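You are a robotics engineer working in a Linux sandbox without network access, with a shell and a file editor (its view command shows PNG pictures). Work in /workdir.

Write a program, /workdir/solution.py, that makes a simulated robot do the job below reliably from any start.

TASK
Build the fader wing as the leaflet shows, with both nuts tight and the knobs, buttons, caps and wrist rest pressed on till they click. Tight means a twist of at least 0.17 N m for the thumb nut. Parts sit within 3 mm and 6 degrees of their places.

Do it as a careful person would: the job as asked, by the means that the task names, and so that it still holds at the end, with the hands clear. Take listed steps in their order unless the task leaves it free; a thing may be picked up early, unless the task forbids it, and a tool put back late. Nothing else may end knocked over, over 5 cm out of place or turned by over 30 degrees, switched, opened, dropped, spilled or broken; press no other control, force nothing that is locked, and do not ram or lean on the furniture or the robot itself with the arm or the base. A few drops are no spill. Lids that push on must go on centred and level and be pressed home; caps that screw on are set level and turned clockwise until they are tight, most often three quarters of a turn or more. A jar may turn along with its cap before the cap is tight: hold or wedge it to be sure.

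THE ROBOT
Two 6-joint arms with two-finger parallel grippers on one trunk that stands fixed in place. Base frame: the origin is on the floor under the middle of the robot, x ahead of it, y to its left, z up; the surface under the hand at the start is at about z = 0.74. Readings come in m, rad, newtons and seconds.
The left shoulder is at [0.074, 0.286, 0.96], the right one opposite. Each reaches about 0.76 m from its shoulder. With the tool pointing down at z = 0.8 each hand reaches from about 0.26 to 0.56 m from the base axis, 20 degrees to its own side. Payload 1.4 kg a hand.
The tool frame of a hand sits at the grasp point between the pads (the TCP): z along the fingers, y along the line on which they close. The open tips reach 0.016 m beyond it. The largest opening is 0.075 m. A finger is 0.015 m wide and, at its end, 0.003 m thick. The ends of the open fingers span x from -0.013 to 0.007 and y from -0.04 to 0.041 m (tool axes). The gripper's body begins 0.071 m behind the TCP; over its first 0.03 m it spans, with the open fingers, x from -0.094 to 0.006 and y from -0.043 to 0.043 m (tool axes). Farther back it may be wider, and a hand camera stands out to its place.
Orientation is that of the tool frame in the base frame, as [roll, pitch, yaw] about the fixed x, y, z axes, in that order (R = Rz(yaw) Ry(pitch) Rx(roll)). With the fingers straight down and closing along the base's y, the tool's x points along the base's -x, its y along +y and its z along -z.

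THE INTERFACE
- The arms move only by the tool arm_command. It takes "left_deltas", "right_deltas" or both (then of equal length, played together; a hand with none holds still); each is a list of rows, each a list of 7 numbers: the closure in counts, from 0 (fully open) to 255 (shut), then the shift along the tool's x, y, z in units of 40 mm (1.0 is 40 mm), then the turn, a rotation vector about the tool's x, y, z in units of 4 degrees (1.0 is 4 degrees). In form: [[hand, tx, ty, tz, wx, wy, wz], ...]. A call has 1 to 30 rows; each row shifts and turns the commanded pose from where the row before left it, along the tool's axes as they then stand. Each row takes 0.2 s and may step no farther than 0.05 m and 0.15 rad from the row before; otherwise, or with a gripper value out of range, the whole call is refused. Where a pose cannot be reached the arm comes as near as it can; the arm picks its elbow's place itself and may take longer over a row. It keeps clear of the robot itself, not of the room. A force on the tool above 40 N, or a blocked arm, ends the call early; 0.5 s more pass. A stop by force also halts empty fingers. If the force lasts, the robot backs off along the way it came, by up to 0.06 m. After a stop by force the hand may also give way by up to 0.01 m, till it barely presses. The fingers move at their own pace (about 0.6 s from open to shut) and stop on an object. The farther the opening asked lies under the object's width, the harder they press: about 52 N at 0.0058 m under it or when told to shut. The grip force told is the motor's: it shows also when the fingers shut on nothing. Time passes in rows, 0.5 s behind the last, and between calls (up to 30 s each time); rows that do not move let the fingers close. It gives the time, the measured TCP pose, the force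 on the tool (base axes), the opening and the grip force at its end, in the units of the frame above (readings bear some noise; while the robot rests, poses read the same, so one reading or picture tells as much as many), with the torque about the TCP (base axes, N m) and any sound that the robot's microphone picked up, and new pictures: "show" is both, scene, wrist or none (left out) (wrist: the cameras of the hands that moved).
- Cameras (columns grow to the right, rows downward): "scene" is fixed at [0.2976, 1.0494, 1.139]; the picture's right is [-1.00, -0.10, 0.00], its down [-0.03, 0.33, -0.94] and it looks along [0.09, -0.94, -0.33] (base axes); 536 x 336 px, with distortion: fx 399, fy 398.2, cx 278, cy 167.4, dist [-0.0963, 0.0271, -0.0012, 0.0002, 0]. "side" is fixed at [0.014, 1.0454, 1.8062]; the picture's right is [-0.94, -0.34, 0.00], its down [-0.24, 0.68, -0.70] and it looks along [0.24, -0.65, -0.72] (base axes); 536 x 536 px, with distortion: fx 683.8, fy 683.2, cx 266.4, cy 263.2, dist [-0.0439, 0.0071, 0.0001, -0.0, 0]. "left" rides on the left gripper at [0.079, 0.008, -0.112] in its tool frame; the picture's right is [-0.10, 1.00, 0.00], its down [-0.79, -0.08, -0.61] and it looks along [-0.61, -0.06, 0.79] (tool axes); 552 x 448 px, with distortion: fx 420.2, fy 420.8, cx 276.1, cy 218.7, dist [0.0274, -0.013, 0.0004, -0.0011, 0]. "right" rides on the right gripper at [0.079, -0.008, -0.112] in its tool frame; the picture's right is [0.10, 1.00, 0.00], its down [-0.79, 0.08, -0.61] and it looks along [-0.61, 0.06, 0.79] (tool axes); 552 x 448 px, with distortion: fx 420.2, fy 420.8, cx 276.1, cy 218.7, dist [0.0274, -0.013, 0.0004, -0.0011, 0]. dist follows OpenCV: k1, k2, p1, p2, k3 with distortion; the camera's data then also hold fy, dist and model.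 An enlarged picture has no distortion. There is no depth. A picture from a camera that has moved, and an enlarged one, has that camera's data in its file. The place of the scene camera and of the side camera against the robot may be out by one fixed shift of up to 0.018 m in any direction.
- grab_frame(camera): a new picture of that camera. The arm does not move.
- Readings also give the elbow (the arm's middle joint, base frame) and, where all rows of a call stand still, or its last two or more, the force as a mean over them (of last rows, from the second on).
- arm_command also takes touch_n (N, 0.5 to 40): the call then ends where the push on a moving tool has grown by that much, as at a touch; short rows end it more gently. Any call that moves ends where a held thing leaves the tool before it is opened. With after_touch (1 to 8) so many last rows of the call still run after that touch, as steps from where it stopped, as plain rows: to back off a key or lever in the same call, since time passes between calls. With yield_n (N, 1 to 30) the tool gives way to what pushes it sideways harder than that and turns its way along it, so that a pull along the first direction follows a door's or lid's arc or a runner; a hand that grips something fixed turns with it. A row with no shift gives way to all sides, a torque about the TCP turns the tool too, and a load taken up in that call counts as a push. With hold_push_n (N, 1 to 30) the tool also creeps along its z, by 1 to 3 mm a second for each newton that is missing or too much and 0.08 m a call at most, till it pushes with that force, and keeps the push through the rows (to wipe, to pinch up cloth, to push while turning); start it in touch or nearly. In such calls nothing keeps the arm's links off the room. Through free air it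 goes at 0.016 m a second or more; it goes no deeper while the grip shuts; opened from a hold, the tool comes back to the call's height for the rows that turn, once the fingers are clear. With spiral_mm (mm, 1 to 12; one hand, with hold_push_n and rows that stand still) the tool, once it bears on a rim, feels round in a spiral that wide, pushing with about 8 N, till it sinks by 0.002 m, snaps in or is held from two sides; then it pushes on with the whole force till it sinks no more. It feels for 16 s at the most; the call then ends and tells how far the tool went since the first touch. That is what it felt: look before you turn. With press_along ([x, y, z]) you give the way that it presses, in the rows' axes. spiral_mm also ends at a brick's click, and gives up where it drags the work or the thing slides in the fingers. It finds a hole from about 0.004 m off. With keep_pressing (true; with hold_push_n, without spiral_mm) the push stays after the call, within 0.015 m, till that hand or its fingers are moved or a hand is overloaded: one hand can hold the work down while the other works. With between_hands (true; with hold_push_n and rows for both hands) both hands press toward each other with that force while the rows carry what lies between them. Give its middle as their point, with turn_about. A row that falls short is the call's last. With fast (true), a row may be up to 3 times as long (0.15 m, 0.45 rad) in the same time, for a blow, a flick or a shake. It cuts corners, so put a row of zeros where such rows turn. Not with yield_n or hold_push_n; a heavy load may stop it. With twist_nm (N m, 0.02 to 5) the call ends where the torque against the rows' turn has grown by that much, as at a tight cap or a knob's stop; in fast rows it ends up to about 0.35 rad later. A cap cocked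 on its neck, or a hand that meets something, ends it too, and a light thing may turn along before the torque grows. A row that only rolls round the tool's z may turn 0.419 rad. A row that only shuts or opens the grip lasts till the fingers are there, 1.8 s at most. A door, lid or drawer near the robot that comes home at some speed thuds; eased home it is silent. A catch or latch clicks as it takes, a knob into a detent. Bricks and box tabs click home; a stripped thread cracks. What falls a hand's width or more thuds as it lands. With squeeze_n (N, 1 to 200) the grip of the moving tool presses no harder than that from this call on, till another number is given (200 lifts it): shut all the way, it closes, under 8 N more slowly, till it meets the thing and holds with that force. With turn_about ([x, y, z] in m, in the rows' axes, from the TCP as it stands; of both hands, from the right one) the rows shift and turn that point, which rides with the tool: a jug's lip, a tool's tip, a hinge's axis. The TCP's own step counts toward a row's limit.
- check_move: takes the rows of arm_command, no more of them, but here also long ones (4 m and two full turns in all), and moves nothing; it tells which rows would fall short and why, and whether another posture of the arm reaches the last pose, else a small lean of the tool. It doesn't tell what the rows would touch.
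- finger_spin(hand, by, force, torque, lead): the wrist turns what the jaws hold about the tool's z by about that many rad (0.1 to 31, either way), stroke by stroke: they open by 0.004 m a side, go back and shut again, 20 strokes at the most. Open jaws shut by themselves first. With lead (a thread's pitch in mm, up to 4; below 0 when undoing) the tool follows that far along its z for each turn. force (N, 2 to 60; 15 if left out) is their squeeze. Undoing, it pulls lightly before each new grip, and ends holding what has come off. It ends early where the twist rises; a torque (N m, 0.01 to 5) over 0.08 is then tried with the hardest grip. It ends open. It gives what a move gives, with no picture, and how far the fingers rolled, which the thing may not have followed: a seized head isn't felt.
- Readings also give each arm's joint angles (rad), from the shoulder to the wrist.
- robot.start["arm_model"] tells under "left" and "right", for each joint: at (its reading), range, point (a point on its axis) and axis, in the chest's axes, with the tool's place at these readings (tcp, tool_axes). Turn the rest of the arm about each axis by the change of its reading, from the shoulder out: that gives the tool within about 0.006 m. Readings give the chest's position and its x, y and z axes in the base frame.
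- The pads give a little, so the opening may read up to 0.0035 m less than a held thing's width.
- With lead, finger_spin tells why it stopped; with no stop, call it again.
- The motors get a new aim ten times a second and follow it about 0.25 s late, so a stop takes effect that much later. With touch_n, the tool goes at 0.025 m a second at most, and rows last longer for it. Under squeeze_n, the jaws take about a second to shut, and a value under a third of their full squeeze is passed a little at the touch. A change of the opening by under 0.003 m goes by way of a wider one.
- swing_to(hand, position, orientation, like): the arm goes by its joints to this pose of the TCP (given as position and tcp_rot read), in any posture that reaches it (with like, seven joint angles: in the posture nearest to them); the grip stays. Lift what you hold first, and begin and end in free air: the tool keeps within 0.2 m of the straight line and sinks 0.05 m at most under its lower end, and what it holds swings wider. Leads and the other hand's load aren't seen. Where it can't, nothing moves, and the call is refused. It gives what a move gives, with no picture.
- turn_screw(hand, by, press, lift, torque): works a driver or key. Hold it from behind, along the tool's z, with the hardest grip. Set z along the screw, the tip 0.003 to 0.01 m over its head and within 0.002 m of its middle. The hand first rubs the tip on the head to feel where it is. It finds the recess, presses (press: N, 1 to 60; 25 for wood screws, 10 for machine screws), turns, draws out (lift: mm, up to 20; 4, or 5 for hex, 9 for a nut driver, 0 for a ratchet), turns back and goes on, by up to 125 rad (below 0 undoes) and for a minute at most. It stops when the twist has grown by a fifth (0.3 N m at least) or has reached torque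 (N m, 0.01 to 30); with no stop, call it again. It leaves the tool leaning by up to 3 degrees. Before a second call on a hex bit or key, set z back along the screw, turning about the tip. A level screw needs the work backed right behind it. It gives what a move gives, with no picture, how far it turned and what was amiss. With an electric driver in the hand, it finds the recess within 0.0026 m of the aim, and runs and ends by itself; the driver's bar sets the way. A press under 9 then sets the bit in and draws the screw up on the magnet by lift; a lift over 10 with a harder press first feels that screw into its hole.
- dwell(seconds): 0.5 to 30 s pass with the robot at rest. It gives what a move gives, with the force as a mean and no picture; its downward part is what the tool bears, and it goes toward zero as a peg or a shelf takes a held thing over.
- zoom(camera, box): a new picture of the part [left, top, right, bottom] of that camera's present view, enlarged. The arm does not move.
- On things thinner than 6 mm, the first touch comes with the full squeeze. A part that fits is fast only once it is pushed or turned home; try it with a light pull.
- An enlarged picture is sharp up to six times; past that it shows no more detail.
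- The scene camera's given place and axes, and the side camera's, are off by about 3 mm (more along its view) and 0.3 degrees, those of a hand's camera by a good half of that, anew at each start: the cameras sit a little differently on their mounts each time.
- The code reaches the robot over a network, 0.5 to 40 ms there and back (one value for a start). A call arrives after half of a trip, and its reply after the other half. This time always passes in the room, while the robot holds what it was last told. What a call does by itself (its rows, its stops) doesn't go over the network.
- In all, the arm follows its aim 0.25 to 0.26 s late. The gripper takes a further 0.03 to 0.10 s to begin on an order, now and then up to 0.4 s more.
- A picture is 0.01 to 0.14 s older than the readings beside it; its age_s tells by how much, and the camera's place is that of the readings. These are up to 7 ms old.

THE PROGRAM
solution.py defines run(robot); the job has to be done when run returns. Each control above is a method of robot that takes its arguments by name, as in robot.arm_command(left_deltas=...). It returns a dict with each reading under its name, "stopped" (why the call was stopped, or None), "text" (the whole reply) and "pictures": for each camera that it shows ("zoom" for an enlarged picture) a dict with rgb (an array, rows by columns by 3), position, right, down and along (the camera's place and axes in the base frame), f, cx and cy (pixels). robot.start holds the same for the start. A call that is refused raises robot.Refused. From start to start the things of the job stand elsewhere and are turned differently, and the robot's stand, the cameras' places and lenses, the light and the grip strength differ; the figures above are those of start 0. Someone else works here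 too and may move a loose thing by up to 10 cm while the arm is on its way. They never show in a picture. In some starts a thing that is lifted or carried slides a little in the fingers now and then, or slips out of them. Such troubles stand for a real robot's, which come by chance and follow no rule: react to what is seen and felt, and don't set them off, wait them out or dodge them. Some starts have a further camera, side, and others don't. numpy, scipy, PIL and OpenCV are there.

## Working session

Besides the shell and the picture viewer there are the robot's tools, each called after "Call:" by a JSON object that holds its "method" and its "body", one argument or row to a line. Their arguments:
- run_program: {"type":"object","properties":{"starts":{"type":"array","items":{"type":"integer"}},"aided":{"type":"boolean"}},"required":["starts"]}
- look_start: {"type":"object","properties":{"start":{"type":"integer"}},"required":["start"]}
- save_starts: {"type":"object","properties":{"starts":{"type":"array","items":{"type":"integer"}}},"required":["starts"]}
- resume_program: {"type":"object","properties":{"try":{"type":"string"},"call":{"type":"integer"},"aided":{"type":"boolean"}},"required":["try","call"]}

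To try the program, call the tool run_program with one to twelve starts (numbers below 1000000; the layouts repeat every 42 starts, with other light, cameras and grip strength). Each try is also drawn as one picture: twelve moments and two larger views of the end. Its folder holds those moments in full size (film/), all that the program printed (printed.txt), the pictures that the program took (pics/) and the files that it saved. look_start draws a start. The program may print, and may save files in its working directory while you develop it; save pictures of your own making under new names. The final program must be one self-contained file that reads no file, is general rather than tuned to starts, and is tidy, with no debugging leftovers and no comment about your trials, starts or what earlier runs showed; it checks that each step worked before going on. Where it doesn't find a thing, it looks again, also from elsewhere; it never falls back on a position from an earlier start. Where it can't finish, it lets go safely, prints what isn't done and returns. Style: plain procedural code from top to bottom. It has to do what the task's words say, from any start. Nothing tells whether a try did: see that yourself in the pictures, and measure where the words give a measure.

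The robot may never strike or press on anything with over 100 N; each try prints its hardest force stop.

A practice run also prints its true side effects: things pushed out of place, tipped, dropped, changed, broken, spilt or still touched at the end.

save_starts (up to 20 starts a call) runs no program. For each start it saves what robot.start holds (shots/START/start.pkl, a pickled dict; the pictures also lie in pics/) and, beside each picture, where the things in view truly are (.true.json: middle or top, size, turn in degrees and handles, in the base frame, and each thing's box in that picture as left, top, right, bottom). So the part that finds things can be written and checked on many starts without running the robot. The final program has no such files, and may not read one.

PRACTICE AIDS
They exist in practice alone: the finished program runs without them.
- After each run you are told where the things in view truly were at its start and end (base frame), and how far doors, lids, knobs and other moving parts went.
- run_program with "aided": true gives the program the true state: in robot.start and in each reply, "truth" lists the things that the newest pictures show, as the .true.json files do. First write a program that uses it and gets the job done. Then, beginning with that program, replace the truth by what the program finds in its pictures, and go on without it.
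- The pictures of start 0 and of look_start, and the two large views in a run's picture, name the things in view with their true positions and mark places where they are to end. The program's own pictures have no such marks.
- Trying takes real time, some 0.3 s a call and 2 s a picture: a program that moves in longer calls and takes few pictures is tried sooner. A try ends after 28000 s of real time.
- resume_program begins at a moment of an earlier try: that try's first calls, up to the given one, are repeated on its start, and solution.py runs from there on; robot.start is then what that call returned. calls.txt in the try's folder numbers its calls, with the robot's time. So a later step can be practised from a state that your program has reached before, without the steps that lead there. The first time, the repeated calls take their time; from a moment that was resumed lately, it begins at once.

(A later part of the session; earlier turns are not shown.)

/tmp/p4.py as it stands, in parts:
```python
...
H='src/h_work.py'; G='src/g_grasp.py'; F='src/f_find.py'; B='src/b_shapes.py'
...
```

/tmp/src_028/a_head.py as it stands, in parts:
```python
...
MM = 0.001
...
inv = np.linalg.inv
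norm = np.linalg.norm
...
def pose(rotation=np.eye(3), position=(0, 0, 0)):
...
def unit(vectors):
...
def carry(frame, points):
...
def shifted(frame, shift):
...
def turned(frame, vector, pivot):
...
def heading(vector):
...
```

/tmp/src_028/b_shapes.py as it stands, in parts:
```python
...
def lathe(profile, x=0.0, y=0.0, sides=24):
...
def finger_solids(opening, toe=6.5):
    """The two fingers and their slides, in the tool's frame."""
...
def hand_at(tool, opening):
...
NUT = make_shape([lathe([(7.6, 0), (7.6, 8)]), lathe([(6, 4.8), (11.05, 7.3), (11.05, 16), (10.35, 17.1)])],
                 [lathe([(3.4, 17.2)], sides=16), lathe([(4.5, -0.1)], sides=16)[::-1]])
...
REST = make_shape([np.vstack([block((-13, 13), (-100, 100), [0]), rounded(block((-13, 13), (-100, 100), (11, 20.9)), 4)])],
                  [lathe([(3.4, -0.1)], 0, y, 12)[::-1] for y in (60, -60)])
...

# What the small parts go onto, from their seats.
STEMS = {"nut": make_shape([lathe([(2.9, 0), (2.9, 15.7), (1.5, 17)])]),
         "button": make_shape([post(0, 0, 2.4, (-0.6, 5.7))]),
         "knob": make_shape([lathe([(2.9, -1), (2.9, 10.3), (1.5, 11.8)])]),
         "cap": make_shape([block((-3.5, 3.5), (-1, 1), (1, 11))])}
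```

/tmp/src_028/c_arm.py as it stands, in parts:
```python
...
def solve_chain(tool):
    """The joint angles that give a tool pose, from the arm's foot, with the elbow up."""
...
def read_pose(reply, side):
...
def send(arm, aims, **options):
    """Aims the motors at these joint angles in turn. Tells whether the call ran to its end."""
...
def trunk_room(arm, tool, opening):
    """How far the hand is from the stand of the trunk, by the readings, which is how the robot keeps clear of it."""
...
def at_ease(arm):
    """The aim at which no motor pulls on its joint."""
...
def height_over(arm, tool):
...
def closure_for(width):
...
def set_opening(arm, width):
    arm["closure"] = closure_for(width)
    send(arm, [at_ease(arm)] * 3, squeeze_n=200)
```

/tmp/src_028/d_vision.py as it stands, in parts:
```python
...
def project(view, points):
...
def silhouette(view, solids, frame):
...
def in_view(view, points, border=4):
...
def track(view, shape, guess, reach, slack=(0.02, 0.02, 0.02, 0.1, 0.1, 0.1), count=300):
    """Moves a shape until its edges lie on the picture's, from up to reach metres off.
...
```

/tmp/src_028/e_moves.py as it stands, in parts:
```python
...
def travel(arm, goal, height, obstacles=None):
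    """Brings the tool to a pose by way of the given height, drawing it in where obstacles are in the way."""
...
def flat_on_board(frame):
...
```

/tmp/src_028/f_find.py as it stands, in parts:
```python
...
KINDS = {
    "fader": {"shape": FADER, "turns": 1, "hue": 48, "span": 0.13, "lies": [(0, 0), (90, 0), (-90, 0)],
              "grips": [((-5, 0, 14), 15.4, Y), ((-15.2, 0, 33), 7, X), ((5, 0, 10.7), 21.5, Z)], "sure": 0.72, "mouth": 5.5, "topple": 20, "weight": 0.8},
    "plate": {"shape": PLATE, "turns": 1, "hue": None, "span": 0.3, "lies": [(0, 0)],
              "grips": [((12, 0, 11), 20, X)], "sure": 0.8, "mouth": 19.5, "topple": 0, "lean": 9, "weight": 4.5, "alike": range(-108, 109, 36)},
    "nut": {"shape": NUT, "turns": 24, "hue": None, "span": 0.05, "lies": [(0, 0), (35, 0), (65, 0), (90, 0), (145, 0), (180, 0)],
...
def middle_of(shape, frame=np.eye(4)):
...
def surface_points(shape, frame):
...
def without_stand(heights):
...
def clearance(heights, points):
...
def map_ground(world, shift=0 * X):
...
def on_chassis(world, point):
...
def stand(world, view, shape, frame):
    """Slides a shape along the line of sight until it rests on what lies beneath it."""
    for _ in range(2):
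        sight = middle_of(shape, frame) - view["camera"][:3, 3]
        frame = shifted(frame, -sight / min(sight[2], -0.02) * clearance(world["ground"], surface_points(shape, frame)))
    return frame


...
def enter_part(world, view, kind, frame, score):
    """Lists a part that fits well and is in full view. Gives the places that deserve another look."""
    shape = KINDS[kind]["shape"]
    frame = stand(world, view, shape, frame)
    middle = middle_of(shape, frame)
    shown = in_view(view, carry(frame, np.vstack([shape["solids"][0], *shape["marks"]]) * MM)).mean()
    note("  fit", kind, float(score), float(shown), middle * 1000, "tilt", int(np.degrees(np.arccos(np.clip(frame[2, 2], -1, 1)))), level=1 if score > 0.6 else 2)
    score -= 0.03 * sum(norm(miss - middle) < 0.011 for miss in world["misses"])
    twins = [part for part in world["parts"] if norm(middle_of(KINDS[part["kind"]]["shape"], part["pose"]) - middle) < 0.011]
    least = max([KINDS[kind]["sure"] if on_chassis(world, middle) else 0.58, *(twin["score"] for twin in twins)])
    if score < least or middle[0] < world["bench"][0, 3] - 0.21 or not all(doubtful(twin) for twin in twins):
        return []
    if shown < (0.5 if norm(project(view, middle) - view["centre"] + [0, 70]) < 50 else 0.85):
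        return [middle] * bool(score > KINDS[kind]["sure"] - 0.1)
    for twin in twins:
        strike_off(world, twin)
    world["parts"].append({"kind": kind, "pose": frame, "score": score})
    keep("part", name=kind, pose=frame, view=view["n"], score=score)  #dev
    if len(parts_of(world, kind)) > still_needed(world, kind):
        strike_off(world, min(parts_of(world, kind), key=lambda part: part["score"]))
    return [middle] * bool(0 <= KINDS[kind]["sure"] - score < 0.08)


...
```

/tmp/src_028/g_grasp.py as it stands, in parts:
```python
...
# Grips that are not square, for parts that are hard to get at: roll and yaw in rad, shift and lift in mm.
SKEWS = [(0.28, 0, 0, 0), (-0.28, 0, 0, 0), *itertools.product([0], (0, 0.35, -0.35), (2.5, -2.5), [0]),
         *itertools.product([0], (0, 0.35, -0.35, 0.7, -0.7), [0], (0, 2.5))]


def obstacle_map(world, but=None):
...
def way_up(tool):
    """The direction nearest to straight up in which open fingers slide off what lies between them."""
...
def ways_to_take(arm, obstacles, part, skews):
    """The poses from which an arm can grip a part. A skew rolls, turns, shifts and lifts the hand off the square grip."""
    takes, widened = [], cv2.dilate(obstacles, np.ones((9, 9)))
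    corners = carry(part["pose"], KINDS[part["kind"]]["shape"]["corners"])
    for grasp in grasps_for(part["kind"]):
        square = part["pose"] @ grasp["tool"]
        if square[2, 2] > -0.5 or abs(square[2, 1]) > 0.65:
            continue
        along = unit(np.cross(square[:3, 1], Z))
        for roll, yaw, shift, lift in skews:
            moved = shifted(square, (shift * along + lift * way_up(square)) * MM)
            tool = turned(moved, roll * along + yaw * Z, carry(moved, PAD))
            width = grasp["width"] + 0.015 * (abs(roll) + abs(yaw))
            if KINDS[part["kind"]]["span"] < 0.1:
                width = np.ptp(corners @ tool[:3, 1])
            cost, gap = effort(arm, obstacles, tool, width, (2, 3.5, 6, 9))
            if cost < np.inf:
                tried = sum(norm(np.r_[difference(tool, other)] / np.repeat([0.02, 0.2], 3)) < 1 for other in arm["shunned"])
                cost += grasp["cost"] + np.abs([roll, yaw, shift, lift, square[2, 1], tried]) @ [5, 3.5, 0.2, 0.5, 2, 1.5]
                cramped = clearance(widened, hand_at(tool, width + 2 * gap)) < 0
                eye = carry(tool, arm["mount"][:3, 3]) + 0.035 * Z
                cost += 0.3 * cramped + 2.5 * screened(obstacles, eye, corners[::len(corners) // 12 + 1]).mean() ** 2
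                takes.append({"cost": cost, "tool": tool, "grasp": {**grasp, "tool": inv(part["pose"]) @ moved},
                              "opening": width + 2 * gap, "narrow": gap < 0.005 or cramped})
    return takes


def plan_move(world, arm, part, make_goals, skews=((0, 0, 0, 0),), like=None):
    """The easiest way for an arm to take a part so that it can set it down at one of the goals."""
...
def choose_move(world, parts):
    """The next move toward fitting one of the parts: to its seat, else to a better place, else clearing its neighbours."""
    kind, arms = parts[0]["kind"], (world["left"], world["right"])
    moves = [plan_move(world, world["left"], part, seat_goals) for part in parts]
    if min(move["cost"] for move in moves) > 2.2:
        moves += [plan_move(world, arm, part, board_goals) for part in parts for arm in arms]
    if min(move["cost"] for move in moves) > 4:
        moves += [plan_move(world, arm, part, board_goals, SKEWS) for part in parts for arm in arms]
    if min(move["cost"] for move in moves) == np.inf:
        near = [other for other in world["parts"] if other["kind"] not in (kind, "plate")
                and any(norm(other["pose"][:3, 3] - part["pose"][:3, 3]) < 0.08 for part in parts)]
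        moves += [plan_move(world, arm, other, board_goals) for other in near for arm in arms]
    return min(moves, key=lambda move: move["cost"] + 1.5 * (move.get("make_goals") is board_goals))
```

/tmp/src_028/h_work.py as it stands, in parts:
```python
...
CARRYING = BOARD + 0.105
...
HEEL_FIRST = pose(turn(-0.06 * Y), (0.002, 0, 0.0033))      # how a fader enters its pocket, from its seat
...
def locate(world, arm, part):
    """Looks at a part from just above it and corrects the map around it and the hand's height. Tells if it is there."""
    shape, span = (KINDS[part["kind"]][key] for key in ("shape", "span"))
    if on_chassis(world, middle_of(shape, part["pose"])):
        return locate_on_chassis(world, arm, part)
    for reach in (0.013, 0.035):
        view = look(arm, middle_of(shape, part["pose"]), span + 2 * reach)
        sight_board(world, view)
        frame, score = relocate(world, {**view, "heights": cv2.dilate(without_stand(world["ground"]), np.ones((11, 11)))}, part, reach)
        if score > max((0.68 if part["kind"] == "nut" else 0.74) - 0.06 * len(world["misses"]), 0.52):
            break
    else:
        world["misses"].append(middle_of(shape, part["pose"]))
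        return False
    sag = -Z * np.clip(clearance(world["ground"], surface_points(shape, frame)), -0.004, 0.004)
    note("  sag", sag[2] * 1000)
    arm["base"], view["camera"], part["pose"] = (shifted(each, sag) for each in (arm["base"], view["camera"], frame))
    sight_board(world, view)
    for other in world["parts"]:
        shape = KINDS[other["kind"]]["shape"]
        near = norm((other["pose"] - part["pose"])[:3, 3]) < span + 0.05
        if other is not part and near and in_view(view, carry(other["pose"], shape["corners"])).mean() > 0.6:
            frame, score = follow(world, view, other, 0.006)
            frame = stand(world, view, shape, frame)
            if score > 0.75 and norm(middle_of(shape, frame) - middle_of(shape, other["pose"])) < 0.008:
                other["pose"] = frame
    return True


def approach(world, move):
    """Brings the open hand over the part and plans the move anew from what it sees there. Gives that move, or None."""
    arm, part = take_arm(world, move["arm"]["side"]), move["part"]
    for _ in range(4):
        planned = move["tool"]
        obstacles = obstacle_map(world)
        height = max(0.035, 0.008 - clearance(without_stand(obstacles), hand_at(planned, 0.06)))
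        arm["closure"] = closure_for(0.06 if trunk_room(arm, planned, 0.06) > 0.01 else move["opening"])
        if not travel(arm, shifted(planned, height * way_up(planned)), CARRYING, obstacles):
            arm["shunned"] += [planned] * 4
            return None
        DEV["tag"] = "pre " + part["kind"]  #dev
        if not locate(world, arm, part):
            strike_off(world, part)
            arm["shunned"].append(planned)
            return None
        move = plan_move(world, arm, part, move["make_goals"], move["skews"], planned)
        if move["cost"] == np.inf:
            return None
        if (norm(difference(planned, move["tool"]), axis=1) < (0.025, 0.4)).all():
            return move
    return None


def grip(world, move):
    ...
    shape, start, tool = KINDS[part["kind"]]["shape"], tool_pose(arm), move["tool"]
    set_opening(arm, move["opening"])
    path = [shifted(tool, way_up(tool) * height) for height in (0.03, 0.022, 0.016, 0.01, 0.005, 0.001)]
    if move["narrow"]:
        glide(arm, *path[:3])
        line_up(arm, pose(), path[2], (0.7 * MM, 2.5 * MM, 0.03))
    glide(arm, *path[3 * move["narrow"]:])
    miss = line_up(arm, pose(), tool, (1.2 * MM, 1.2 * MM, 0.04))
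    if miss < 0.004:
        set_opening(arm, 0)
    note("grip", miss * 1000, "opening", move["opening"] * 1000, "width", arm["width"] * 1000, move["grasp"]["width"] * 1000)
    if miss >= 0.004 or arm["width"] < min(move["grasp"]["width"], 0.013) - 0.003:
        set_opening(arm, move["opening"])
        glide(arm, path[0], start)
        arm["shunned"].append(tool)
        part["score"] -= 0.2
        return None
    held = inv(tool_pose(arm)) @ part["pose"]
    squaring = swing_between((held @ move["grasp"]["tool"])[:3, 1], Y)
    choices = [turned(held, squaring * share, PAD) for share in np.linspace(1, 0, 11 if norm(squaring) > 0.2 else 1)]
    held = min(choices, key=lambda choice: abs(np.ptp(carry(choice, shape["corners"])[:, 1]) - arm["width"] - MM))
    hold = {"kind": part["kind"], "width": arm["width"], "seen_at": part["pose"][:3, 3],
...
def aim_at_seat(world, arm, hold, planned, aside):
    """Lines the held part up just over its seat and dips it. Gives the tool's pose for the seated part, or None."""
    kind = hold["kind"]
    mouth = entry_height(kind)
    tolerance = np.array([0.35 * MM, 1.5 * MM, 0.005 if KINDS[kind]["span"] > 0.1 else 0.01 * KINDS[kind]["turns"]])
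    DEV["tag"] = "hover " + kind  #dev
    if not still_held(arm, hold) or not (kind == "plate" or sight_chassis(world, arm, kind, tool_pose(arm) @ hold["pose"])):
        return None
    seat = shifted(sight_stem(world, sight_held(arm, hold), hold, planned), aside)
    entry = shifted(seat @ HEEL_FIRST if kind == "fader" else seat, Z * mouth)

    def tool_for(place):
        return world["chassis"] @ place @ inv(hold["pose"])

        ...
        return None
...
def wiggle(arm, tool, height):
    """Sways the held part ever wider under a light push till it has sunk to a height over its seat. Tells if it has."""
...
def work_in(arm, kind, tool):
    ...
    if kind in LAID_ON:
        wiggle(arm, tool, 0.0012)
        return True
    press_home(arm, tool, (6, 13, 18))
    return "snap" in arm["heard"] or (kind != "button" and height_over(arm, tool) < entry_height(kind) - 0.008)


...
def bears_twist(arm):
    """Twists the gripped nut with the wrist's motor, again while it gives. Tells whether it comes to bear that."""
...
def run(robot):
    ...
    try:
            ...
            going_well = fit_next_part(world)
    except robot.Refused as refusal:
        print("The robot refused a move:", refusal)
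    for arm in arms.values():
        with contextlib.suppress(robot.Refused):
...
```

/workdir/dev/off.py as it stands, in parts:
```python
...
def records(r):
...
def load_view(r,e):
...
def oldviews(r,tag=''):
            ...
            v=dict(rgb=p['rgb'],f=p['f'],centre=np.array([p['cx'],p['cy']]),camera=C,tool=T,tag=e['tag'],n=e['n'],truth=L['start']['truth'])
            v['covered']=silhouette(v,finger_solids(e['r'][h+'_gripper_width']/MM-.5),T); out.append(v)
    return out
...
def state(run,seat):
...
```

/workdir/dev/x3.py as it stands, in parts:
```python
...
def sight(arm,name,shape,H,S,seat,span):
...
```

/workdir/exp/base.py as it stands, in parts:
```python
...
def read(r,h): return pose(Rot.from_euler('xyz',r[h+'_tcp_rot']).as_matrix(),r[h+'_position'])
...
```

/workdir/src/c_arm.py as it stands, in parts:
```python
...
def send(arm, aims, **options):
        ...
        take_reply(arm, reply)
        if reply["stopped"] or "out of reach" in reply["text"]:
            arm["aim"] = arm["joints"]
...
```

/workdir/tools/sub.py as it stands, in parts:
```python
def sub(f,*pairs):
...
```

```bash
cd /workdir && sed -n 1,75p src/d_vision.py; cat src/e_moves.py | sed -n 1,112p
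```

```text
# ---------------------------------------------------------------- fitting shapes to pictures

MAP_CORNER, MAP_SIZE = np.array([0.0, -0.8]), np.array([900, 1700])     # of the maps of heights, in m and in mm


def map_at(heights, points):
    cells = np.clip(np.rint((points[..., :2] - MAP_CORNER) / MM), 0, MAP_SIZE - 1).astype(int)
    return heights[cells[..., 1], cells[..., 0]]


def screened(heights, eye, points):
    """Which of these points lie behind something higher, as seen from the eye."""
    sight = points[:, None] + unit(eye - points)[:, None] * np.geomspace(5, 150, 36)[:, None] * MM
    tops = map_at(heights, sight)
    return ((sight[..., 2] < tops) & (tops > points[:, 2].min(initial=1) + 0.006)).any(1)


def project(view, points):
    seen = carry(inv(view["camera"]), points)
    return seen[..., :2] / np.maximum(seen[..., 2:], 0.005) * view["f"] + view["centre"]


def rays(view, pixels):
    flat = (np.asarray(pixels, float) - view["centre"]) / view["f"]
    return unit(np.concatenate([flat, np.ones_like(flat[..., :1])], axis=-1) @ view["camera"][:3, :3].T)


def on_level(view, pixels, height):
    """Where the sight lines through these pixels meet a level plane."""
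    ray, eye = rays(view, pixels), view["camera"][:3, 3]
    return eye + ray * (height - eye[2]) / np.minimum(ray[..., 2:], -0.05)


def silhouette(view, solids, frame):
    mask = np.zeros(view["rgb"].shape[:2], np.uint8)
    for solid in solids:
        corners = np.clip(project(view, carry(frame, solid * MM)), -3e4, 3e4)
        cv2.fillConvexPoly(mask, cv2.convexHull(corners.astype(np.int32)), 1)
    return mask > 0


def in_view(view, points, border=4):
    pixels = project(view, points)
    inside = ((pixels > border) & (pixels < np.array(view["rgb"].shape[1::-1]) - border - 1)).all(1)
    columns, rows = (pixels * inside[:, None]).astype(int).T
    return inside & ~view["covered"][rows, columns]


def look(arm, point=None, span=None):
    """A picture from the arm's camera: its whole view, or enlarged to show span metres around a point."""
    lens = arm["lens"]
    size = np.array(lens["rgb"].shape[1::-1])
    middle, half = size / 2, size / 2
    if point is not None:
        seen = carry(inv(tool_pose(arm) @ arm["mount"]), point)
        half = half * np.clip(lens["f"] * span / seen[2] / size[1], 1 / 6, 1)
        middle = np.clip(seen[:2] / seen[2] * lens["f"] + [lens["cx"], lens["cy"]], half, size - half)
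    corners = np.clip(np.r_[middle - half, middle + half], 0, np.r_[size, size])
    picture = arm["robot"].zoom(camera=arm["side"], box=corners.tolist())["pictures"]["zoom"]
    joints = solve_chain(shifted(camera_pose(picture) @ inv(arm["read_mount"]), -arm["foot"])) - lost_motion(arm)
    tool = true_pose(arm, joints)
    view = {"rgb": picture["rgb"], "f": picture["f"], "centre": np.array([picture["cx"], picture["cy"]]),
            "joints": joints, "tool": tool, "camera": tool @ arm["mount"]}
    view["covered"] = silhouette(view, finger_solids(arm["width"] / MM - 0.5), tool)
    keep_view(arm, view)  #dev
    return view


def hidden(shape, eye, points):
    """Which of these points the shape's own solids hide from the eye."""
    normals = shape["planes"][:, :3].T
    slope = unit(eye - points).astype(np.float32) @ normals
    slope[np.abs(slope) < 1e-7] = 1e-7
    meet = -(points.astype(np.float32) @ normals + shape["planes"][:, 3] + 0.05 * MM) / slope
    enter = np.maximum.reduceat(np.where(slope < 0, meet, 0), shape["first_planes"], axis=1)
# ---------------------------------------------------------------- moving about

def travel(arm, goal, height, obstacles=None):
    """Brings the tool to a pose by way of the given height, drawing it in where obstacles are in the way."""
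    arm["base"] = arm["fitted_base"]
    start = tool_pose(arm)
    above = [shifted(tool, Z * max(height - tool[2, 3], 0)) for tool in (start, goal)]
    first, last = (joints_for(arm, tool) for tool in above)
    routes = []
    for detour in ([0, 0, 0], [0.04, 0, 0.03], [-0.05, 0, 0.03], [0, 0, 0.08], [-0.1, 0, 0.08]):
        count = int(norm((last - first) * [1, 1, 1, 0.8, 0.8, 0.6]) / 0.07 + norm(detour) / 0.012) + 1
        poses = []
        for share in np.arange(1, count + 1) / count:
            tool = true_pose(arm, first + (last - first) * share)
            tool[2, 3] = above[0][2, 3] + (above[1][2, 3] - above[0][2, 3]) * share
            poses.append(shifted(tool, np.multiply(detour, min(4 * share, 4 - 4 * share, 1))))
        room = 1 if obstacles is None else min(clearance(obstacles, hand_at(tool, arm["width"])) for tool in poses)
        routes.append((min(room, 0.015), poses))
        if room > 0.015:
            break
    poses = straight(start, above[0], 0.02) + max(routes, key=lambda route: route[0])[1] + straight(above[1], goal, 0.015)
    arm["parked"] = False
    arrived = drive(arm, [joints_for(arm, tool) for tool in poses])
    renew_aim(arm, arm["aim"])
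    return arrived


def park(arm):
    outward = 0.9 if arm["side"] == "left" else -0.25
    goal = pose(pointing_down(outward, 0.2), arm["foot"] + turn(Z * outward) @ [0.27, 0, 0])
    arm["parked"] = arm["parked"] or any(travel(arm, goal, 0.92) for _ in range(3))


def take_arm(world, side):
    """Gives one arm, with the other out of its way."""
    park(world["right" if side == "left" else "left"])
    return world[side]


def viewpoint(arm, point, axes, distance):
    """The tool pose from which the camera sees a point clear of the fingers."""
    return pose(axes, point - axes @ carry(arm["mount"], unit(np.array([0, -0.19, 1])) * distance))


def leaning(arm, point, yaw, outward, sideways=0.0):
    """Tool axes for work at a point, told in degrees from the way in which the arm reaches for it."""
    return (turn(Z * heading(point - arm["foot"])) @ turn(-Y * outward * DEGREE) @ turn(X * sideways * DEGREE)
            @ pointing_down(yaw * DEGREE))


# ---------------------------------------------------------------- learning an arm's errors

TABLE, BOARD = 0.74, 0.749
SIGHTING_POSTURES = ((0, 15, 0, 0.38), (55, 25, 15, 0.33), (100, 5, -12, 0.24), (35, -8, -20, 0.23),
                     (0, 35, 0, 0.27), (-35, 0, 20, 0.25), (-100, 25, 12, 0.28), (-70, 10, -15, 0.36),
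                     (0, 0, 0, 0.21), (80, 40, -45, 0.36), (-80, 40, 45, 0.36))


def flat_on_board(frame):
    return pose(turn(Z * heading(frame[:3, 0])), [*frame[:2, 3], BOARD])


def find_chassis(arm):
    """Searches the table for the chassis. Gives its rough pose, or None."""
    for yaws in (np.arange(-15, 16, 5), np.arange(-180, 180, 5)):
        for y in (0.2, 0.4, 0.0):
            middle = np.array([0.42, y, BOARD])
            travel(arm, overlook(arm, middle, [0.4]), 0.92)
            view = look(arm)
            found, score = search_view(view, CHASSIS, yaws)
            note("chassis", float(score), found[:3, 3] * 1000, turn_vector(found[:3, :3]) * 1000)
            if score > 0.7:
                arm["sightings"].append((view["joints"], inv(view["camera"]) @ found))
                return fit_arm(arm, flat_on_board(found), 0.05)
    return None


def search_view(view, shape, yaws):
    """Searches a whole view for a large thing that lies flat on the board, at one of these yaws in degrees."""
    middle = on_level(view, view["centre"] - [0, 60], BOARD)
    guesses = [pose(turn(Z * yaw * DEGREE), middle + shift) for shift in block(*[(-0.08, 0, 0.08)] * 2, [0]) for yaw in yaws]
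    return best_fit(view, shape, slide(view, shape, guesses, 0.06)[:8], 0.012)


def best_fit(view, shape, guesses, reach):
    found, _ = max((track(view, shape, guess, reach) for guess in guesses), key=lambda fit: fit[1])
    return track(view, shape, found, reach / 4, count=1000)


def fit_arm(arm, chassis, leeway):
    """Finds the joint offsets, foot and camera mount that explain the arm's sightings of the chassis.

    Gives the pose of the chassis, which may be out by leeway metres.
    """
    spread = np.repeat([0.015, 0.05, 0.01, 0.002, 0.01, 0.002, 0.004, leeway, 2 * leeway], [1, 5, 2, 1, 2, 3, 3, 2, 1])

    def adopt(values):
        arm["offsets"] = values[:6]
        arm["base"] = arm["fitted_base"] = pose(turn([*values[9:11], 0]), arm["foot"] + values[6:9])
        arm["mount"] = arm["read_mount"] @ pose(turn(values[14:17]), values[11:14])
        return chassis @ pose(turn(Z * values[19]), [*values[17:19], 0])

    def misfit(scaled):
        place = adopt(scaled * spread)
        gaps = [difference(place, true_pose(arm, joints) @ arm["mount"] @ seen) for joints, seen in arm["sightings"]]
        return np.r_[scaled, 1.5 * np.arcsinh(np.array(gaps) / [[MM], [0.0045]]).ravel(),
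                     carry(arm["mount"], arm["tcp_seen"]).ravel() / (0.25 * MM)]

    result = least_squares(misfit, np.zeros(20), method="lm", xtol=1e-3)
    note("fit_arm", arm["side"], len(arm["sightings"]), result.x * spread * 1000, float(result.fun[20:].std()), level=2)
    return adopt(result.x * spread)
```

```bash
cd /workdir && cat > /tmp/e2.py <<'E'
exec(open('tools/sub.py').read())
sub('src/h_work.py','''        planned = move["tool"]
        obstacles = obstacle_map(world)
        height = max(0.035, 0.008 - clearance(without_stand(obstacles), hand_at(planned, 0.06)))
        arm["closure"] = closure_for(0.06 if trunk_room(arm, planned, 0.06) > 0.01 else move["opening"])
        if not travel(arm, shifted(planned, height * way_up(planned)), CARRYING, obstacles):
''','''        planned, obstacles = move["tool"], obstacle_map(world)
        above = shifted(planned, 0.035 * way_up(planned))
        roomy = clearance(obstacles, hand_at(above, 0.06)) > 0.008 and trunk_room(arm, planned, 0.06) > 0.01
        arm["closure"] = closure_for(0.06 if roomy else move["opening"])
        if not travel(arm, above, CARRYING, obstacles):
''','''    if miss < 0.004:
        set_opening(arm, 0)
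''','''    if miss < 0.004:
        shut_gently(arm)
''','''    entry = shifted(seat @ HEEL_FIRST if kind == "fader" else seat, Z * mouth)
''','''    entry = shifted(seat @ HEEL_FIRST if kind == "fader" else seat, (-MM if kind == "wrist rest" else 0, 0, mouth))
''','''        wiggle(arm, tool, 0.0012)
        return True
''','''        wiggle(arm, tool, 0.0012)
        return kind != "nut" or height_over(arm, tool) < 0.003
''','''        set_opening(arm, 0)
        if bears_twist(arm):
''','''        set_opening(arm, 0)
        if arm["width"] < 0.01:
            return False
        if bears_twist(arm):
''','''    except robot.Refused as refusal:
        print("The robot refused a move:", refusal)
''','''    except (robot.Refused, ArithmeticError, LookupError, ValueError, cv2.error) as trouble:
        print("Can't go on:", trouble)
''')
sub('src/c_arm.py','''    send(arm, [at_ease(arm)] * 3, squeeze_n=200)
''','''    send(arm, [at_ease(arm)] * 3, squeeze_n=200)


def shut_gently(arm):
    """Meets a part with a light squeeze before the full one, which would shoot it away if it were caught by an edge."""
    arm["closure"] = 255
    send(arm, [at_ease(arm)] * 8, squeeze_n=6)
    set_opening(arm, 0)
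''')
sub('src/f_find.py','''        sight = middle_of(shape, frame) - view["camera"][:3, 3]
        frame = shifted(frame, -sight / min(sight[2], -0.02) * clearance(world["ground"], surface_points(shape, frame)))
''','''        sight = unit(middle_of(shape, frame) - view["camera"][:3, 3])
        height = np.clip(clearance(world["ground"], surface_points(shape, frame)), -0.2, 0.2)
        frame = shifted(frame, -sight / min(sight[2], -0.1) * height)
''','''    if shown < (0.5 if norm(project(view, middle) - view["centre"] + [0, 70]) < 50 else 0.85):
        return [middle] * bool(score > KINDS[kind]["sure"] - 0.1)
''','''    if shown < (0.5 if norm(project(view, middle) - view["centre"] + [0, 70]) < 50 else 0.85):
        if kind != "wrist rest" or shown < 0.45 or on_chassis(world, middle):
            return [middle] * bool(score > KINDS[kind]["sure"] - 0.1)
        if not twins:       # a wrist rest with one end hidden has to be seen twice
            score = min(score, KINDS[kind]["sure"] - 0.01)
''')
sub('src/b_shapes.py','lathe([(2.9, 0), (2.9, 15.7), (1.5, 17)])','lathe([(2.9, -8), (2.9, 7.4), (1.5, 8.7)])',
'# What the small parts go onto, from their seats.','# What the small parts go onto, from where the hand brings them.')
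sub('src/g_grasp.py','''SKEWS = [(0.28, 0, 0, 0), (-0.28, 0, 0, 0), *itertools.product([0], (0, 0.35, -0.35), (2.5, -2.5), [0]),
''','''SKEWS = [*itertools.product((0.28, -0.28, 0.52, -0.52), [0], (0, 2.5, -2.5), [0]),
         *itertools.product([0], (0, 0.35, -0.35), (2.5, -2.5), [0]),
''','''        along = unit(np.cross(square[:3, 1], Z))
''','''        along, stretch = unit(np.cross(square[:3, 1], Z)), 18 if part["kind"] == "wrist rest" else 1
''','(shift * along + lift','(stretch * shift * along + lift')
E
python3 /tmp/e2.py
cat > dev/t_shown.py <<'E'
exec(open('/workdir/dev/off.py').read())
out=[]
for r in sorted(glob.glob('/workdir/runs/02[78]*')):
    R=records(r); V={e['view']['n']:e for e in R if e['kind']=='view'}
    for e in R:
        if e['kind']=='fit' and e['tag'].startswith('pre') and e['name'] in KINDS and KINDS[e['name']]['span']<.1 and e['score']>.65 and e['view'] in V:
            v=dict(V[e['view']]['view']); v['rgb']=np.zeros((448,552,3),np.uint8); v['covered']=silhouette(v,finger_solids(v['width']/MM-.5),v['tool'])
            s=in_view(v,carry(e['pose'],KINDS[e['name']]['shape']['corners'])).mean(); out.append(s)
            if s<.85: print(r[-12:],e['view'],e['name'],'%.2f %.2f w%.0f'%(e['score'],s,v['width']*1000))
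print(len(out))
E
python3 dev/t_shown.py | tail -40
cat > dev/t_rest.py <<'E'
exec(open('/workdir/dev/off.py').read())
w0=state('028_start20',19); R=records('/workdir/runs/028_start20')
f0=[e for e in R if e['kind']=='fit' and e['view']==1532][0]['pose']
for dx,dy,roll,yaw in ((0,0,0,0),(-8,0,0,0),(-8,0,0,-.13),(-8,-60,0,-.13),(-14,0,-.41,-.13),(-14,-60,-.41,-.13),(-14,0,1.16,-.13),(-14,-60,1.16,-.13),(-8,150,0,-.13),(-14,150,1.16,-.13)):
    w=dict(w0); m0=middle_of(REST,f0); f=shifted(turned(turned(f0,-np.sign(f0[1,1])*f0[:3,1]*roll,m0),Z*yaw,m0),np.array([dx,dy,0])*MM)
    w['fitted_bench']=shifted(w0['fitted_bench'],X*max(dx,-8)*MM); map_ground(w); f=shifted(f,-Z*clearance(w['ground'],surface_points(REST,f)))
    part=dict(kind='wrist rest',pose=f,score=1); w['parts']=[part]; t=time.time(); m=choose_move(w,[part])
    print(dx,dy,middle_of(REST,f)*1000,f[:3,2],'%.1f'%m['cost'],'%.0fs'%(time.time()-t),*((m['arm']['side'],m['tool'][:3,3]*1000,m['tool'][:3,2],'%.0f'%(m['opening']*1000),m['goal'][:3,2]) if m['cost']<99 else ()),flush=True)
E
python3 dev/t_rest.py
```

```text
/028_start29 1257 cap 1.06 0.12 w60
565
0 0 [219.4 348.  754.9] [-0.4 -0.   0.9] 5.3 1s left [224.7 288.7 770.7] [-0.1  0.2 -1. ] 46 [0. 0. 1.]
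-8 0 [211.4 348.  754.9] [-0.4 -0.   0.9] 6.3 1s left [216.8 287.5 770.3] [-0.1  0.3 -0.9] 41 [0. 0. 1.]
-8 0 [211.4 348.  754.9] [-0.4  0.   0.9] 7.1 1s left [210.7 411.9 770.8] [-0.1 -0.5 -0.8] 41 [-0. -0.  1.]
-8 -60 [211.4 288.  754.9] [-0.4  0.   0.9] inf 1s
-14 0 [205.4 348.  750.7] [-0. -0.  1.] 3.2 1s left [208.4 358.7 766.8] [-0.3  0.1 -1. ] 42 [-0. -0.  1.]
-14 -60 [205.4 288.  750.7] [-0. -0.  1.] 3.3 1s left [208.4 298.7 766.8] [-0.3  0.1 -1. ] 42 [-0. -0.  1.]
-14 0 [205.4 348.  753.1] [-1.  0. -0.] 5.2 3s left [207.9 335.9 770.7] [-0.3  0.  -1. ] 37 [ 0.6 -0.   0.8]
-14 -60 [205.4 288.  753.1] [-1.  0. -0.] 5.1 3s left [207.9 275.9 770.7] [-0.3  0.  -1. ] 37 [ 0.6 -0.   0.8]
-8 150 [211.4 498.  754.9] [-0.4  0.   0.9] 1.4 0s left [205.2 513.7 769.5] [ 0.4 -0.3 -0.9] 44 [-0.  0.  1.]
-14 150 [205.4 498.  753.1] [-1.  0. -0.] 2.8 1s left [205.4 510.  771.1] [ 0.  0. -1.] 39 [0.6 0.2 0.8]
```

```bash
cd /workdir && cat dev/t_chain.py | cut -c1-240; cat > dev/t_shift.py <<'E'
exec(open('/workdir/dev/off.py').read())
for r in sorted(glob.glob('/workdir/runs/02[35678]*')):
    S=[e for e in records(r) if e['kind']=='state']
    if not S: continue
    w=S[0]['world']; c=w['chassis']; p=c[:2,3]*1000; t=np.array([390 if p[0]<415 else 440, 130+50*round((p[1]-130)/50)])
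    print(r[-11:].replace('start',''),(p-t).round(0),'%.0f'%(heading(c[:3,0])*1000),((w['left']['fitted_base'][:2,3]-w['left']['foot'][:2])*1000).round(0),end=' | ')
E
python3 dev/t_shift.py
```

```text
# chains of planned moves from random lying poses
exec(open('/workdir/dev/off.py').read())
rng=np.random.default_rng(int(sys.argv[1])); W={}
for kind,seat,lies in(('fader',1,[(90,0),(-90,0)]),('nut',5,[(180,0),(62,0)]),('button',8,[(90,0),(180,0)]),('red knob',11,[(90,0),(180,0)]),('cap',16,[(90,0),(0,90),(180,0)]),('wrist rest',19,[(0,90),(180,0)]))[int(sys.argv[2])::2]:
  for lie in lies:
    out=[]
    for run in('023_start19','023_start2','023_start6'):
      for rep in range(2):
        if (run,seat) not in W: W[run,seat]=state(run,seat)
        w=dict(W[run,seat]); w['misses']=[]; w['parts']=[p for p in w['parts'] if p['kind']!=kind]; sh=KINDS[kind]['shape']; ob=cv2.dilate(obstacle_map(w),np.ones((9,9))); lo=cv2.erode(obstacle_map(w),np.ones((3,3)))
        while True:
            f=pose(turn(Z*rng.uniform(0,6.3))@turn(np.radians([*lie,0])),[rng.uniform(.25,.62),rng.uniform(-.35,.35),.8]); P=surface_points(sh,f)
            if map_at(ob,P).max()<BOARD+.001 and np.ptp(map_at(lo,P))<.001 and P[:,0].min()>w['bench'][0,3]-.19: break
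        f=shifted(f,-Z*clearance(w['ground'],P)); part=dict(kind=kind,pose=f,score=1); w['parts'].append(part); s=''
        for i in range(7):
            m=choose_move(w,parts_of(w,kind))
            if m['cost']==np.inf: s+='X(%d,%d)'%tuple(part['pose'][:2,3]*1000); break
            if m['make_goals'] is seat_goals: s+='S'; break
            g=m['goal']; ax=np.abs(g[2,:3]).argmax(); g=turned(g,swing_between(g[:3,ax]*np.sign(g[2,ax]),Z),g[:3,3]); 
            m['part']['pose']=shifted(g,-Z*clearance(w['ground'],surface_points(KINDS[m['part']['kind']]['shape'],g))); s+=m['arm']['side'][0]+'%.0f'%m['cost']+('' if m['part'] is part else '*')
        out.append(s)
    print(kind,lie,' '.join(out),flush=True)
023_11 [3. 6.] 11 [-0.  0.] | 023_12 [-8. 11.] 20 [-0.  0.] | 023_16 [-3. -5.] -4 [-0. -0.] | 023_17 [-21.  -2.] 1 [ 0. -0.] | 023_18 [10.  6.] 4 [-0.  0.] | 023_19 [-9. -6.] -9 [-0. -0.] | /023_2 [19.  5.] 14 [ 0. -0.] | /023_5 [-7. -4.] -4 [-0.  0.] | /023_6 [-2.  0.] 3 [-0.  0.] | /023_8 [ 1. -4.] -4 [-0.  0.] | /025_0 [12.  3.] 7 [-0. -0.] | /025_1 [2. 4.] 9 [0. 0.] | 025_13 [-1. -4.] -9 [-0.  0.] | 025_15 [-13.   3.] 10 [-0.  0.] | /025_3 [ 1. 10.] 17 [-0. -0.] | 025_44 [18.  5.] 12 [-0. -0.] | 025_50 [ 2. -4.] -4 [-0.  0.] | 025_58 [-4. -4.] -5 [-0.  0.] | 025_59 [-19.  -2.] -1 [-0. -0.] | 025_60 [10.  5.] 7 [-0. -0.] | /025_7 [18. -5.] -4 [-0. -0.] | /025_9 [-10.  -3.] -4 [-0.  0.] | 026_13 [-1. -4.] -9 [-0.  0.] | 026_44 [18.  5.] 13 [-0. -0.] | 026_46 [-6. -5.] -4 [-0.  0.] | 026_47 [-8. -4.] -3 [-0. -0.] | 026_48 [-3.  0.] -0 [-0.  0.] | 026_52 [-8.  1.] 12 [-0. -0.] | 026_53 [3. 6.] 10 [-0.  0.] | 026_54 [-8. 11.] 20 [-0.  0.] | 026_56 [12.  8.] 8 [-0. -0.] | 026_58 [-4. -4.] -5 [-0.  0.] | 026_59 [-19.  -2.] -1 [ 0. -0.] | /026_9 [-10.  -3.] -4 [-0.  0.] |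 27_103 [-8. -6.] -9 [-0.  0.] | 027_47 [-8. -4.] -4 [-0. -0.] | 027_58 [-4. -4.] -4 [-0.  0.] | 027_59 [-19.  -2.] -1 [-0. -0.] | 027_86 [19.  5.] 11 [-0. -0.] | 027_88 [-4. -6.] -4 [-0.  0.] | 027_90 [-3. -1.] 1 [-0. -0.] | 027_92 [ 3. -4.] -3 [-0. -0.] | 027_93 [-9. -4.] -4 [-0.  0.] | 027_95 [5. 6.] 9 [-0.  0.] | 027_96 [-8. 11.] 23 [-0. -0.] | 027_98 [13.  9.] 7 [-0.  0.] | 028_20 [12.  3.] 7 [-0.  0.] | 028_21 [-18.  10.] 14 [-0.  0.] | 028_22 [-3.  0.] 2 [ 0. -0.] | 028_23 [-4. -2.] -0 [-0.  0.] | 028_24 [-2.  1.] 5 [-0.  0.] | 028_25 [-18.  -5.] -10 [-0. -0.] | 028_26 [ 2. -5.] -8 [-0. -0.] | 028_27 [-1.  1.] 2 [-0.  0.] | 028_28 [-12.  -1.] -1 [-0. -0.] | 028_29 [2. 6.] 9 [-0.  0.] | 028_59 [-19.  -2.] -1 [ 0. -0.] | 028_93 [-9. -4.] -4 [-0.  0.] | 
```

```bash
cd /workdir && cat > /tmp/e3.py <<'E'
exec(open('tools/sub.py').read())
sub('src/g_grasp.py','''SKEWS = [*itertools.product((0.28, -0.28, 0.52, -0.52), [0], (0, 2.5, -2.5), [0]),
         *itertools.product([0], (0, 0.35, -0.35), (2.5, -2.5), [0]),
''','''SKEWS = [(0.28, 0, 0, 0), (-0.28, 0, 0, 0), *itertools.product([0], (0, 0.35, -0.35), (2.5, -2.5), [0]),
''','''0.7, -0.7), [0], (0, 2.5))]
''','''0.7, -0.7), [0], (0, 2.5))]
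BAR_SKEWS = list(itertools.product(0.24 * np.arange(-3, 4), [0], (0, 35, -35, 70, -70), [0]))
''','''        along, stretch = unit(np.cross(square[:3, 1], Z)), 18 if part["kind"] == "wrist rest" else 1
''','''        along = unit(np.cross(square[:3, 1], Z))
''','(stretch * shift * along + lift','(shift * along + lift',
'''    takes, widened = [], cv2.dilate(obstacles, np.ones((9, 9)))
''','''    takes, widened, span = [], cv2.dilate(obstacles, np.ones((9, 9))), KINDS[part["kind"]]["span"]
''','''            if KINDS[part["kind"]]["span"] < 0.1:
''','''            if span < 0.1:
''','[5, 3.5, 0.2, 0.5, 2, 1.5]','[5, 3.5, 0.01 / span, 0.5, 2, 1.5]',
'''        moves += [plan_move(world, arm, part, board_goals, SKEWS) for part in parts for arm in arms]
''','''        skews = BAR_SKEWS if kind == "wrist rest" else SKEWS
        moves += [plan_move(world, arm, part, board_goals, skews) for part in parts for arm in arms]
''')
sub('src/h_work.py','''        if score > max((0.68 if part["kind"] == "nut" else 0.74) - 0.06 * len(world["misses"]), 0.52):
''','''        shown = span > 0.1 or in_view(view, carry(frame, shape["corners"])).mean() > 0.5
        if shown and score > max((0.68 if part["kind"] == "nut" else 0.74) - 0.06 * len(world["misses"]), 0.52):
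''')
E
python3 /tmp/e3.py; sed -i 's/for dx,dy,roll,yaw in ((0,0,0,0),/for dx,dy,roll,yaw in ((0,0,0,0),(-16,0,0,0),(-24,0,0,0),(0,0,-.15,0),(0,0,.1,0),/; s/X\*max(dx,-8)\*MM/X*(dx+6*(roll in(-.41,1.16)))*MM/' dev/t_rest.py; python3 dev/t_rest.py
cat > dev/t_stem.py <<'E'
exec(open('/workdir/dev/off.py').read())
for r in sorted(glob.glob('/workdir/runs/028*')):
    R=records(r); V={e['view']['n']:e for e in R if e['kind']=='view'}; s=''
    for i,e in enumerate(R):
        if e['kind']=='fit' and e['name']=='stem nut':
            v=load_view(r,V[e['view']]); nut=[q for q in R[:i] if q['kind']=='fit' and q['name']=='nut'][-1]['pose']; C=flat_on_board([q for q in R[:i] if q['kind']=='fit' and q['name']=='assembly'][-1]['pose'])
            v['covered']|=silhouette(v,NUT['solids'],shifted(nut,-Z*MM)); f=C@pose(position=np.array([-20,90*np.sign((inv(C)@nut)[1,3]),43.3])*MM)
            seen,sc=track(v,STEMS['nut'],f,0.0012,(0.0005,0.0005,1e-5,1e-4,1e-4,1e-4)); s+=' %.2f%s'%(sc,(seen-f)[:2,3]*1000)
    print(r[-2:],s)
E
python3 dev/t_stem.py
```

```text
0 0 [219.4 348.  754.9] [-0.4 -0.   0.9] 6.0 2s left [218.8 331.5 772.1] [-0.1  0.3 -0.9] 40 [0. 0. 1.]
-16 0 [203.4 348.  754.9] [-0.4 -0.   0.9] 9.4 1s left [211.7 266.4 774.2] [-0.3 -0.  -1. ] 44 [0. 0. 1.]
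-24 0 [195.4 348.  754.9] [-0.4 -0.   0.9] inf 1s
0 0 [219.4 348.  755.6] [-0.3 -0.   1. ] 4.2 2s left [221.2 333.2 773.3] [-0.2  0.2 -1. ] 45 [0. 0. 1.]
0 0 [219.4 348.  755.6] [-0.5 -0.1  0.9] 6.5 1s left [219.4 333.  772.6] [-0.2  0.2 -1. ] 49 [0. 0. 1.]
-8 0 [211.4 348.  754.9] [-0.4 -0.   0.9] 7.0 1s left [210.6 355.6 771.6] [-0.3  0.3 -0.9] 44 [-0. -0.  1.]
-8 0 [211.4 348.  754.9] [-0.4  0.   0.9] 6.6 1s left [211.  360.  774.2] [-0.3  0.  -1. ] 49 [-0.  0.  1.]
-8 -60 [211.4 288.  754.9] [-0.4  0.   0.9] 6.3 1s left [211.8 299.9 772.3] [-0.3  0.  -1. ] 44 [-0.  0.  1.]
-14 0 [205.4 348.  750.7] [-0. -0.  1.] 3.2 2s left [208.  358.7 766.9] [-0.2  0.1 -1. ] 42 [-0. -0.  1.]
-14 -60 [205.4 288.  750.7] [-0. -0.  1.] 3.3 2s left [208.  298.7 766.9] [-0.2  0.1 -1. ] 37 [-0. -0.  1.]
-14 0 [205.4 348.  753.1] [-1.  0. -0.] 5.3 4s left [208.  358.7 770.8] [-0.2  0.1 -1. ] 37 [0.3 0.5 0.8]
-14 -60 [205.4 288.  753.1] [-1.  0. -0.] 5.4 4s left [207.5 275.9 770.8] [-0.2  0.  -1. ] 32 [ 0.6 -0.   0.8]
-8 150 [211.4 498.  754.9] [-0.4  0.   0.9] 1.4 0s left [205.2 513.7 769.5] [ 0.4 -0.3 -0.9] 44 [-0.  0.  1.]
-14 150 [205.4 498.  753.1] [-1.  0. -0.] 2.8 1s left [205.4 510.  771.1] [ 0.  0. -1.] 39 [0.6 0.2 0.8]
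20  0.53[0.2 0.4] 0.79[0.1 0.2]
21  0.48[0.3 0. ] 0.52[0.2 0.1]
22  0.59[0.  0.4] 0.51[0.2 0.3] 0.60[-0.3  0.5]
23  0.62[ 0.2 -0. ] 0.64[ 0.4 -0.1]
24  0.64[-0.1  0.3] 0.59[-0.5 -0.1]
25  0.57[-0.1 -0.1] 0.66[ 0.4 -0.1]
26  0.30[-0.3  0.1] 0.63[0.3 0. ]
27  0.50[0.1 0. ] 0.61[ 0.3 -0.1] 0.61[ 0.4 -0.1] 0.63[ 0.3 -0.1]
28  0.63[-0.   0.1] 0.54[0.2 0. ]
29  0.55[-0.   0.4] 0.56[-0.2  0.2]
59  0.61[-0.2  0. ] 0.69[ 0.2 -0. ]
93  0.58[-0.  0.] 0.51[0.2 0. ]
```

```bash
cd /workdir && cat > dev/t_body.py <<'E'
exec(open('/workdir/dev/off.py').read())
np.set_printoptions(precision=2)
for r in sorted(glob.glob('/workdir/runs/02[678]*')):
    for e in records(r):
        if e['kind']=='call':
            for k,v in e['r'].items():
                if 'out of reach' in k:
                    s=k.split()[0]; T=read_pose(e['r'],s); H=hand_at(T,e['r'][s+'_gripper_width']); foot=np.array([.074,.286*(1 if s=='left' else -1),.96])
                    lo=H[H[:,2]<.865]; hi=H[H[:,2]>=.865]; q=solve_chain(shifted(T,-foot))
                    print(r[-11:].replace('start',''),e['n'],e['tag'][:9],s[0],v[v.find(':')+2:][:32][-10:],(T[:3,3]*1000).round(),T[:3,2],'q',q,'lo',(lo[lo[:,0].argmin()]*1000).round() if len(lo) else '','hi',(hi[hi[:,0].argmin()]*1000).round(),'r%.0f'%(1000*norm((hi-foot)[:,:2],axis=1).min()))
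E
python3 dev/t_body.py | cut -c1-220 | tail -30
```

```text
026_44 837 put butto l  robot's b [207.  44. 861.] [-0.17  0.36 -0.92] q [-1.1   0.66  1.57  1.32 -0.01  0.15] lo [183.  49. 850.] hi [172.  17. 913.] r231
026_52 932 pre butto l  robot's b [203. 213. 825.] [ 0.04  0.39 -0.92] q [-0.86  0.2   2.42  0.8  -0.28  0.09] lo [159. 175. 863.] hi [125. 234. 969.] r73
026_54 789 put nut l  robot's b [205.  24. 860.] [-0.14 -0.24 -0.96] q [-0.81  0.08  2.32  0.65  0.27 -1.83] lo [183.  32. 865.] hi [ 155.  -19. 1011.] r207
027_86 881 put butto l  robot's b [207.  43. 862.] [-0.19  0.46 -0.87] q [-1.11  0.77  1.46  1.43 -0.03  0.13] lo [183.  49. 852.] hi [174.  10. 911.] r249
027_86 1013 put butto l  robot's b [207.  43. 865.] [-0.27  0.31 -0.91] q [-1.02  0.66  1.56  1.33  0.07 -0.08] lo [181.  39. 854.] hi [ 169.   67. 1023.] r232
027_86 1171 put yello l  robot's b [204. 167. 851.] [-0.24  0.2  -0.95] q [-0.75  0.26  2.18  1.02  0.01  0.07] lo [181. 160. 839.] hi [ 154.  200. 1005.] r117
027_92 777 put nut l  robot's b [205. 115. 841.] [-0.14 -0.15 -0.98] q [-0.55 -0.02  2.5   0.71  0.2  -1.52] lo [182. 128. 864.] hi [150.  62. 987.] r162
027_96 703 put nut l  robot's b [205.  22. 861.] [-0.13 -0.24 -0.96] q [-0.82  0.08  2.32  0.65  0.26 -1.85] lo [183.  29. 861.] hi [ 154.  -22. 1011.] r208
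028_20 900 put butto l  robot's b [212.  15. 814.] [-0.11  0.14 -0.98] q [-1.06  0.62  1.74  0.95  0.03 -0.13] lo [184.  -8. 861.] hi [150.  68. 957.] r223
028_20 1551 again l  robot's b [195. 383. 883.] [-0.29 -0.46 -0.84] q [0.76 0.35 2.06 1.28 0.13 0.21] lo [177. 394. 865.] hi [ 143.  412. 1037.] r133
028_20 1554 again l  robot's b [194. 327. 832.] [-0.05  0.39 -0.92] q [-0.3  -0.06  2.66  0.72 -0.37  0.37] lo [162. 281. 864.] hi [110. 325. 973.] r53
028_21 795 put butto l  robot's b [ 205. -128.  869.] [-0.27 -0.41 -0.87] q [-1.    0.49  1.86  0.57  0.46 -1.89] lo [ 182. -125.  857.] hi [ 162. -129. 1028.] r335
028_21 801 put butto r  robot's b [ 192. -114.  851.] [-0.21 -0.19 -0.96] q [ 0.91  0.34  2.06  1.03 -0.04  0.12] lo [ 170. -107.  838.] hi [ 135. -146. 1002.] r144
028_21 804 put butto r  robot's b [ 191. -119.  812.] [-0.12  0.18 -0.98] q [ 0.57  0.03  2.6   0.52 -0.22  1.34] lo [ 162. -155.  862.] hi [121. -85. 957.] r153
028_21 927 put yello l  robot's b [237. 298. 856.] [ 0.06 -0.04 -1.  ] q [ 0.08 -0.19  2.5   0.77  0.05  0.17] lo [227. 262. 860.] hi [125. 294. 977.] r52
028_21 930 put yello l  robot's b [236. 300. 845.] [ 0.06 -0.03 -1.  ] q [ 0.13 -0.16  2.53  0.72  0.04 -0.02] lo [222. 342. 864.] hi [124. 307. 965.] r52
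028_21 933 put yello l  robot's b [233. 299. 853.] [ 0.06 -0.04 -1.  ] q [ 0.12 -0.18  2.51  0.76  0.04  0.02] lo [222. 338. 863.] hi [122. 312. 974.] r50
028_21 934 put yello l  robot's b [233. 299. 858.] [ 0.06 -0.04 -1.  ] q [ 0.13 -0.21  2.5   0.78  0.05  0.  ] lo [221. 336. 864.] hi [120. 310. 978.] r49
028_21 935 put yello l  robot's b [233. 299. 859.] [ 0.07 -0.04 -1.  ] q [ 0.14 -0.21  2.5   0.79  0.05 -0.03] lo [220. 334. 860.] hi [120. 305. 979.] r49
028_21 1051 put blue  l  robot's b [ 217. -169.  824.] [ 0.04 -0.2  -0.98] q [-1.24  0.89  1.15  0.9   0.03 -0.24] lo [ 181. -176.  863.] hi [140. -70. 931.] r350
028_22 1067 put blue  l  robot's b [202.  43. 823.] [-0.26  0.21 -0.94] q [-0.98  0.64  1.75  1.08  0.1  -0.26] lo [181.  36. 810.] hi [149.  66. 977.] r216
028_22 1175 put cap l  robot's b [199.  42. 836.] [-0.09  0.06 -0.99] q [-1.02  0.41  1.96  0.88  0.04 -0.31] lo [177.  21. 863.] hi [120.  86. 974.] r185
```

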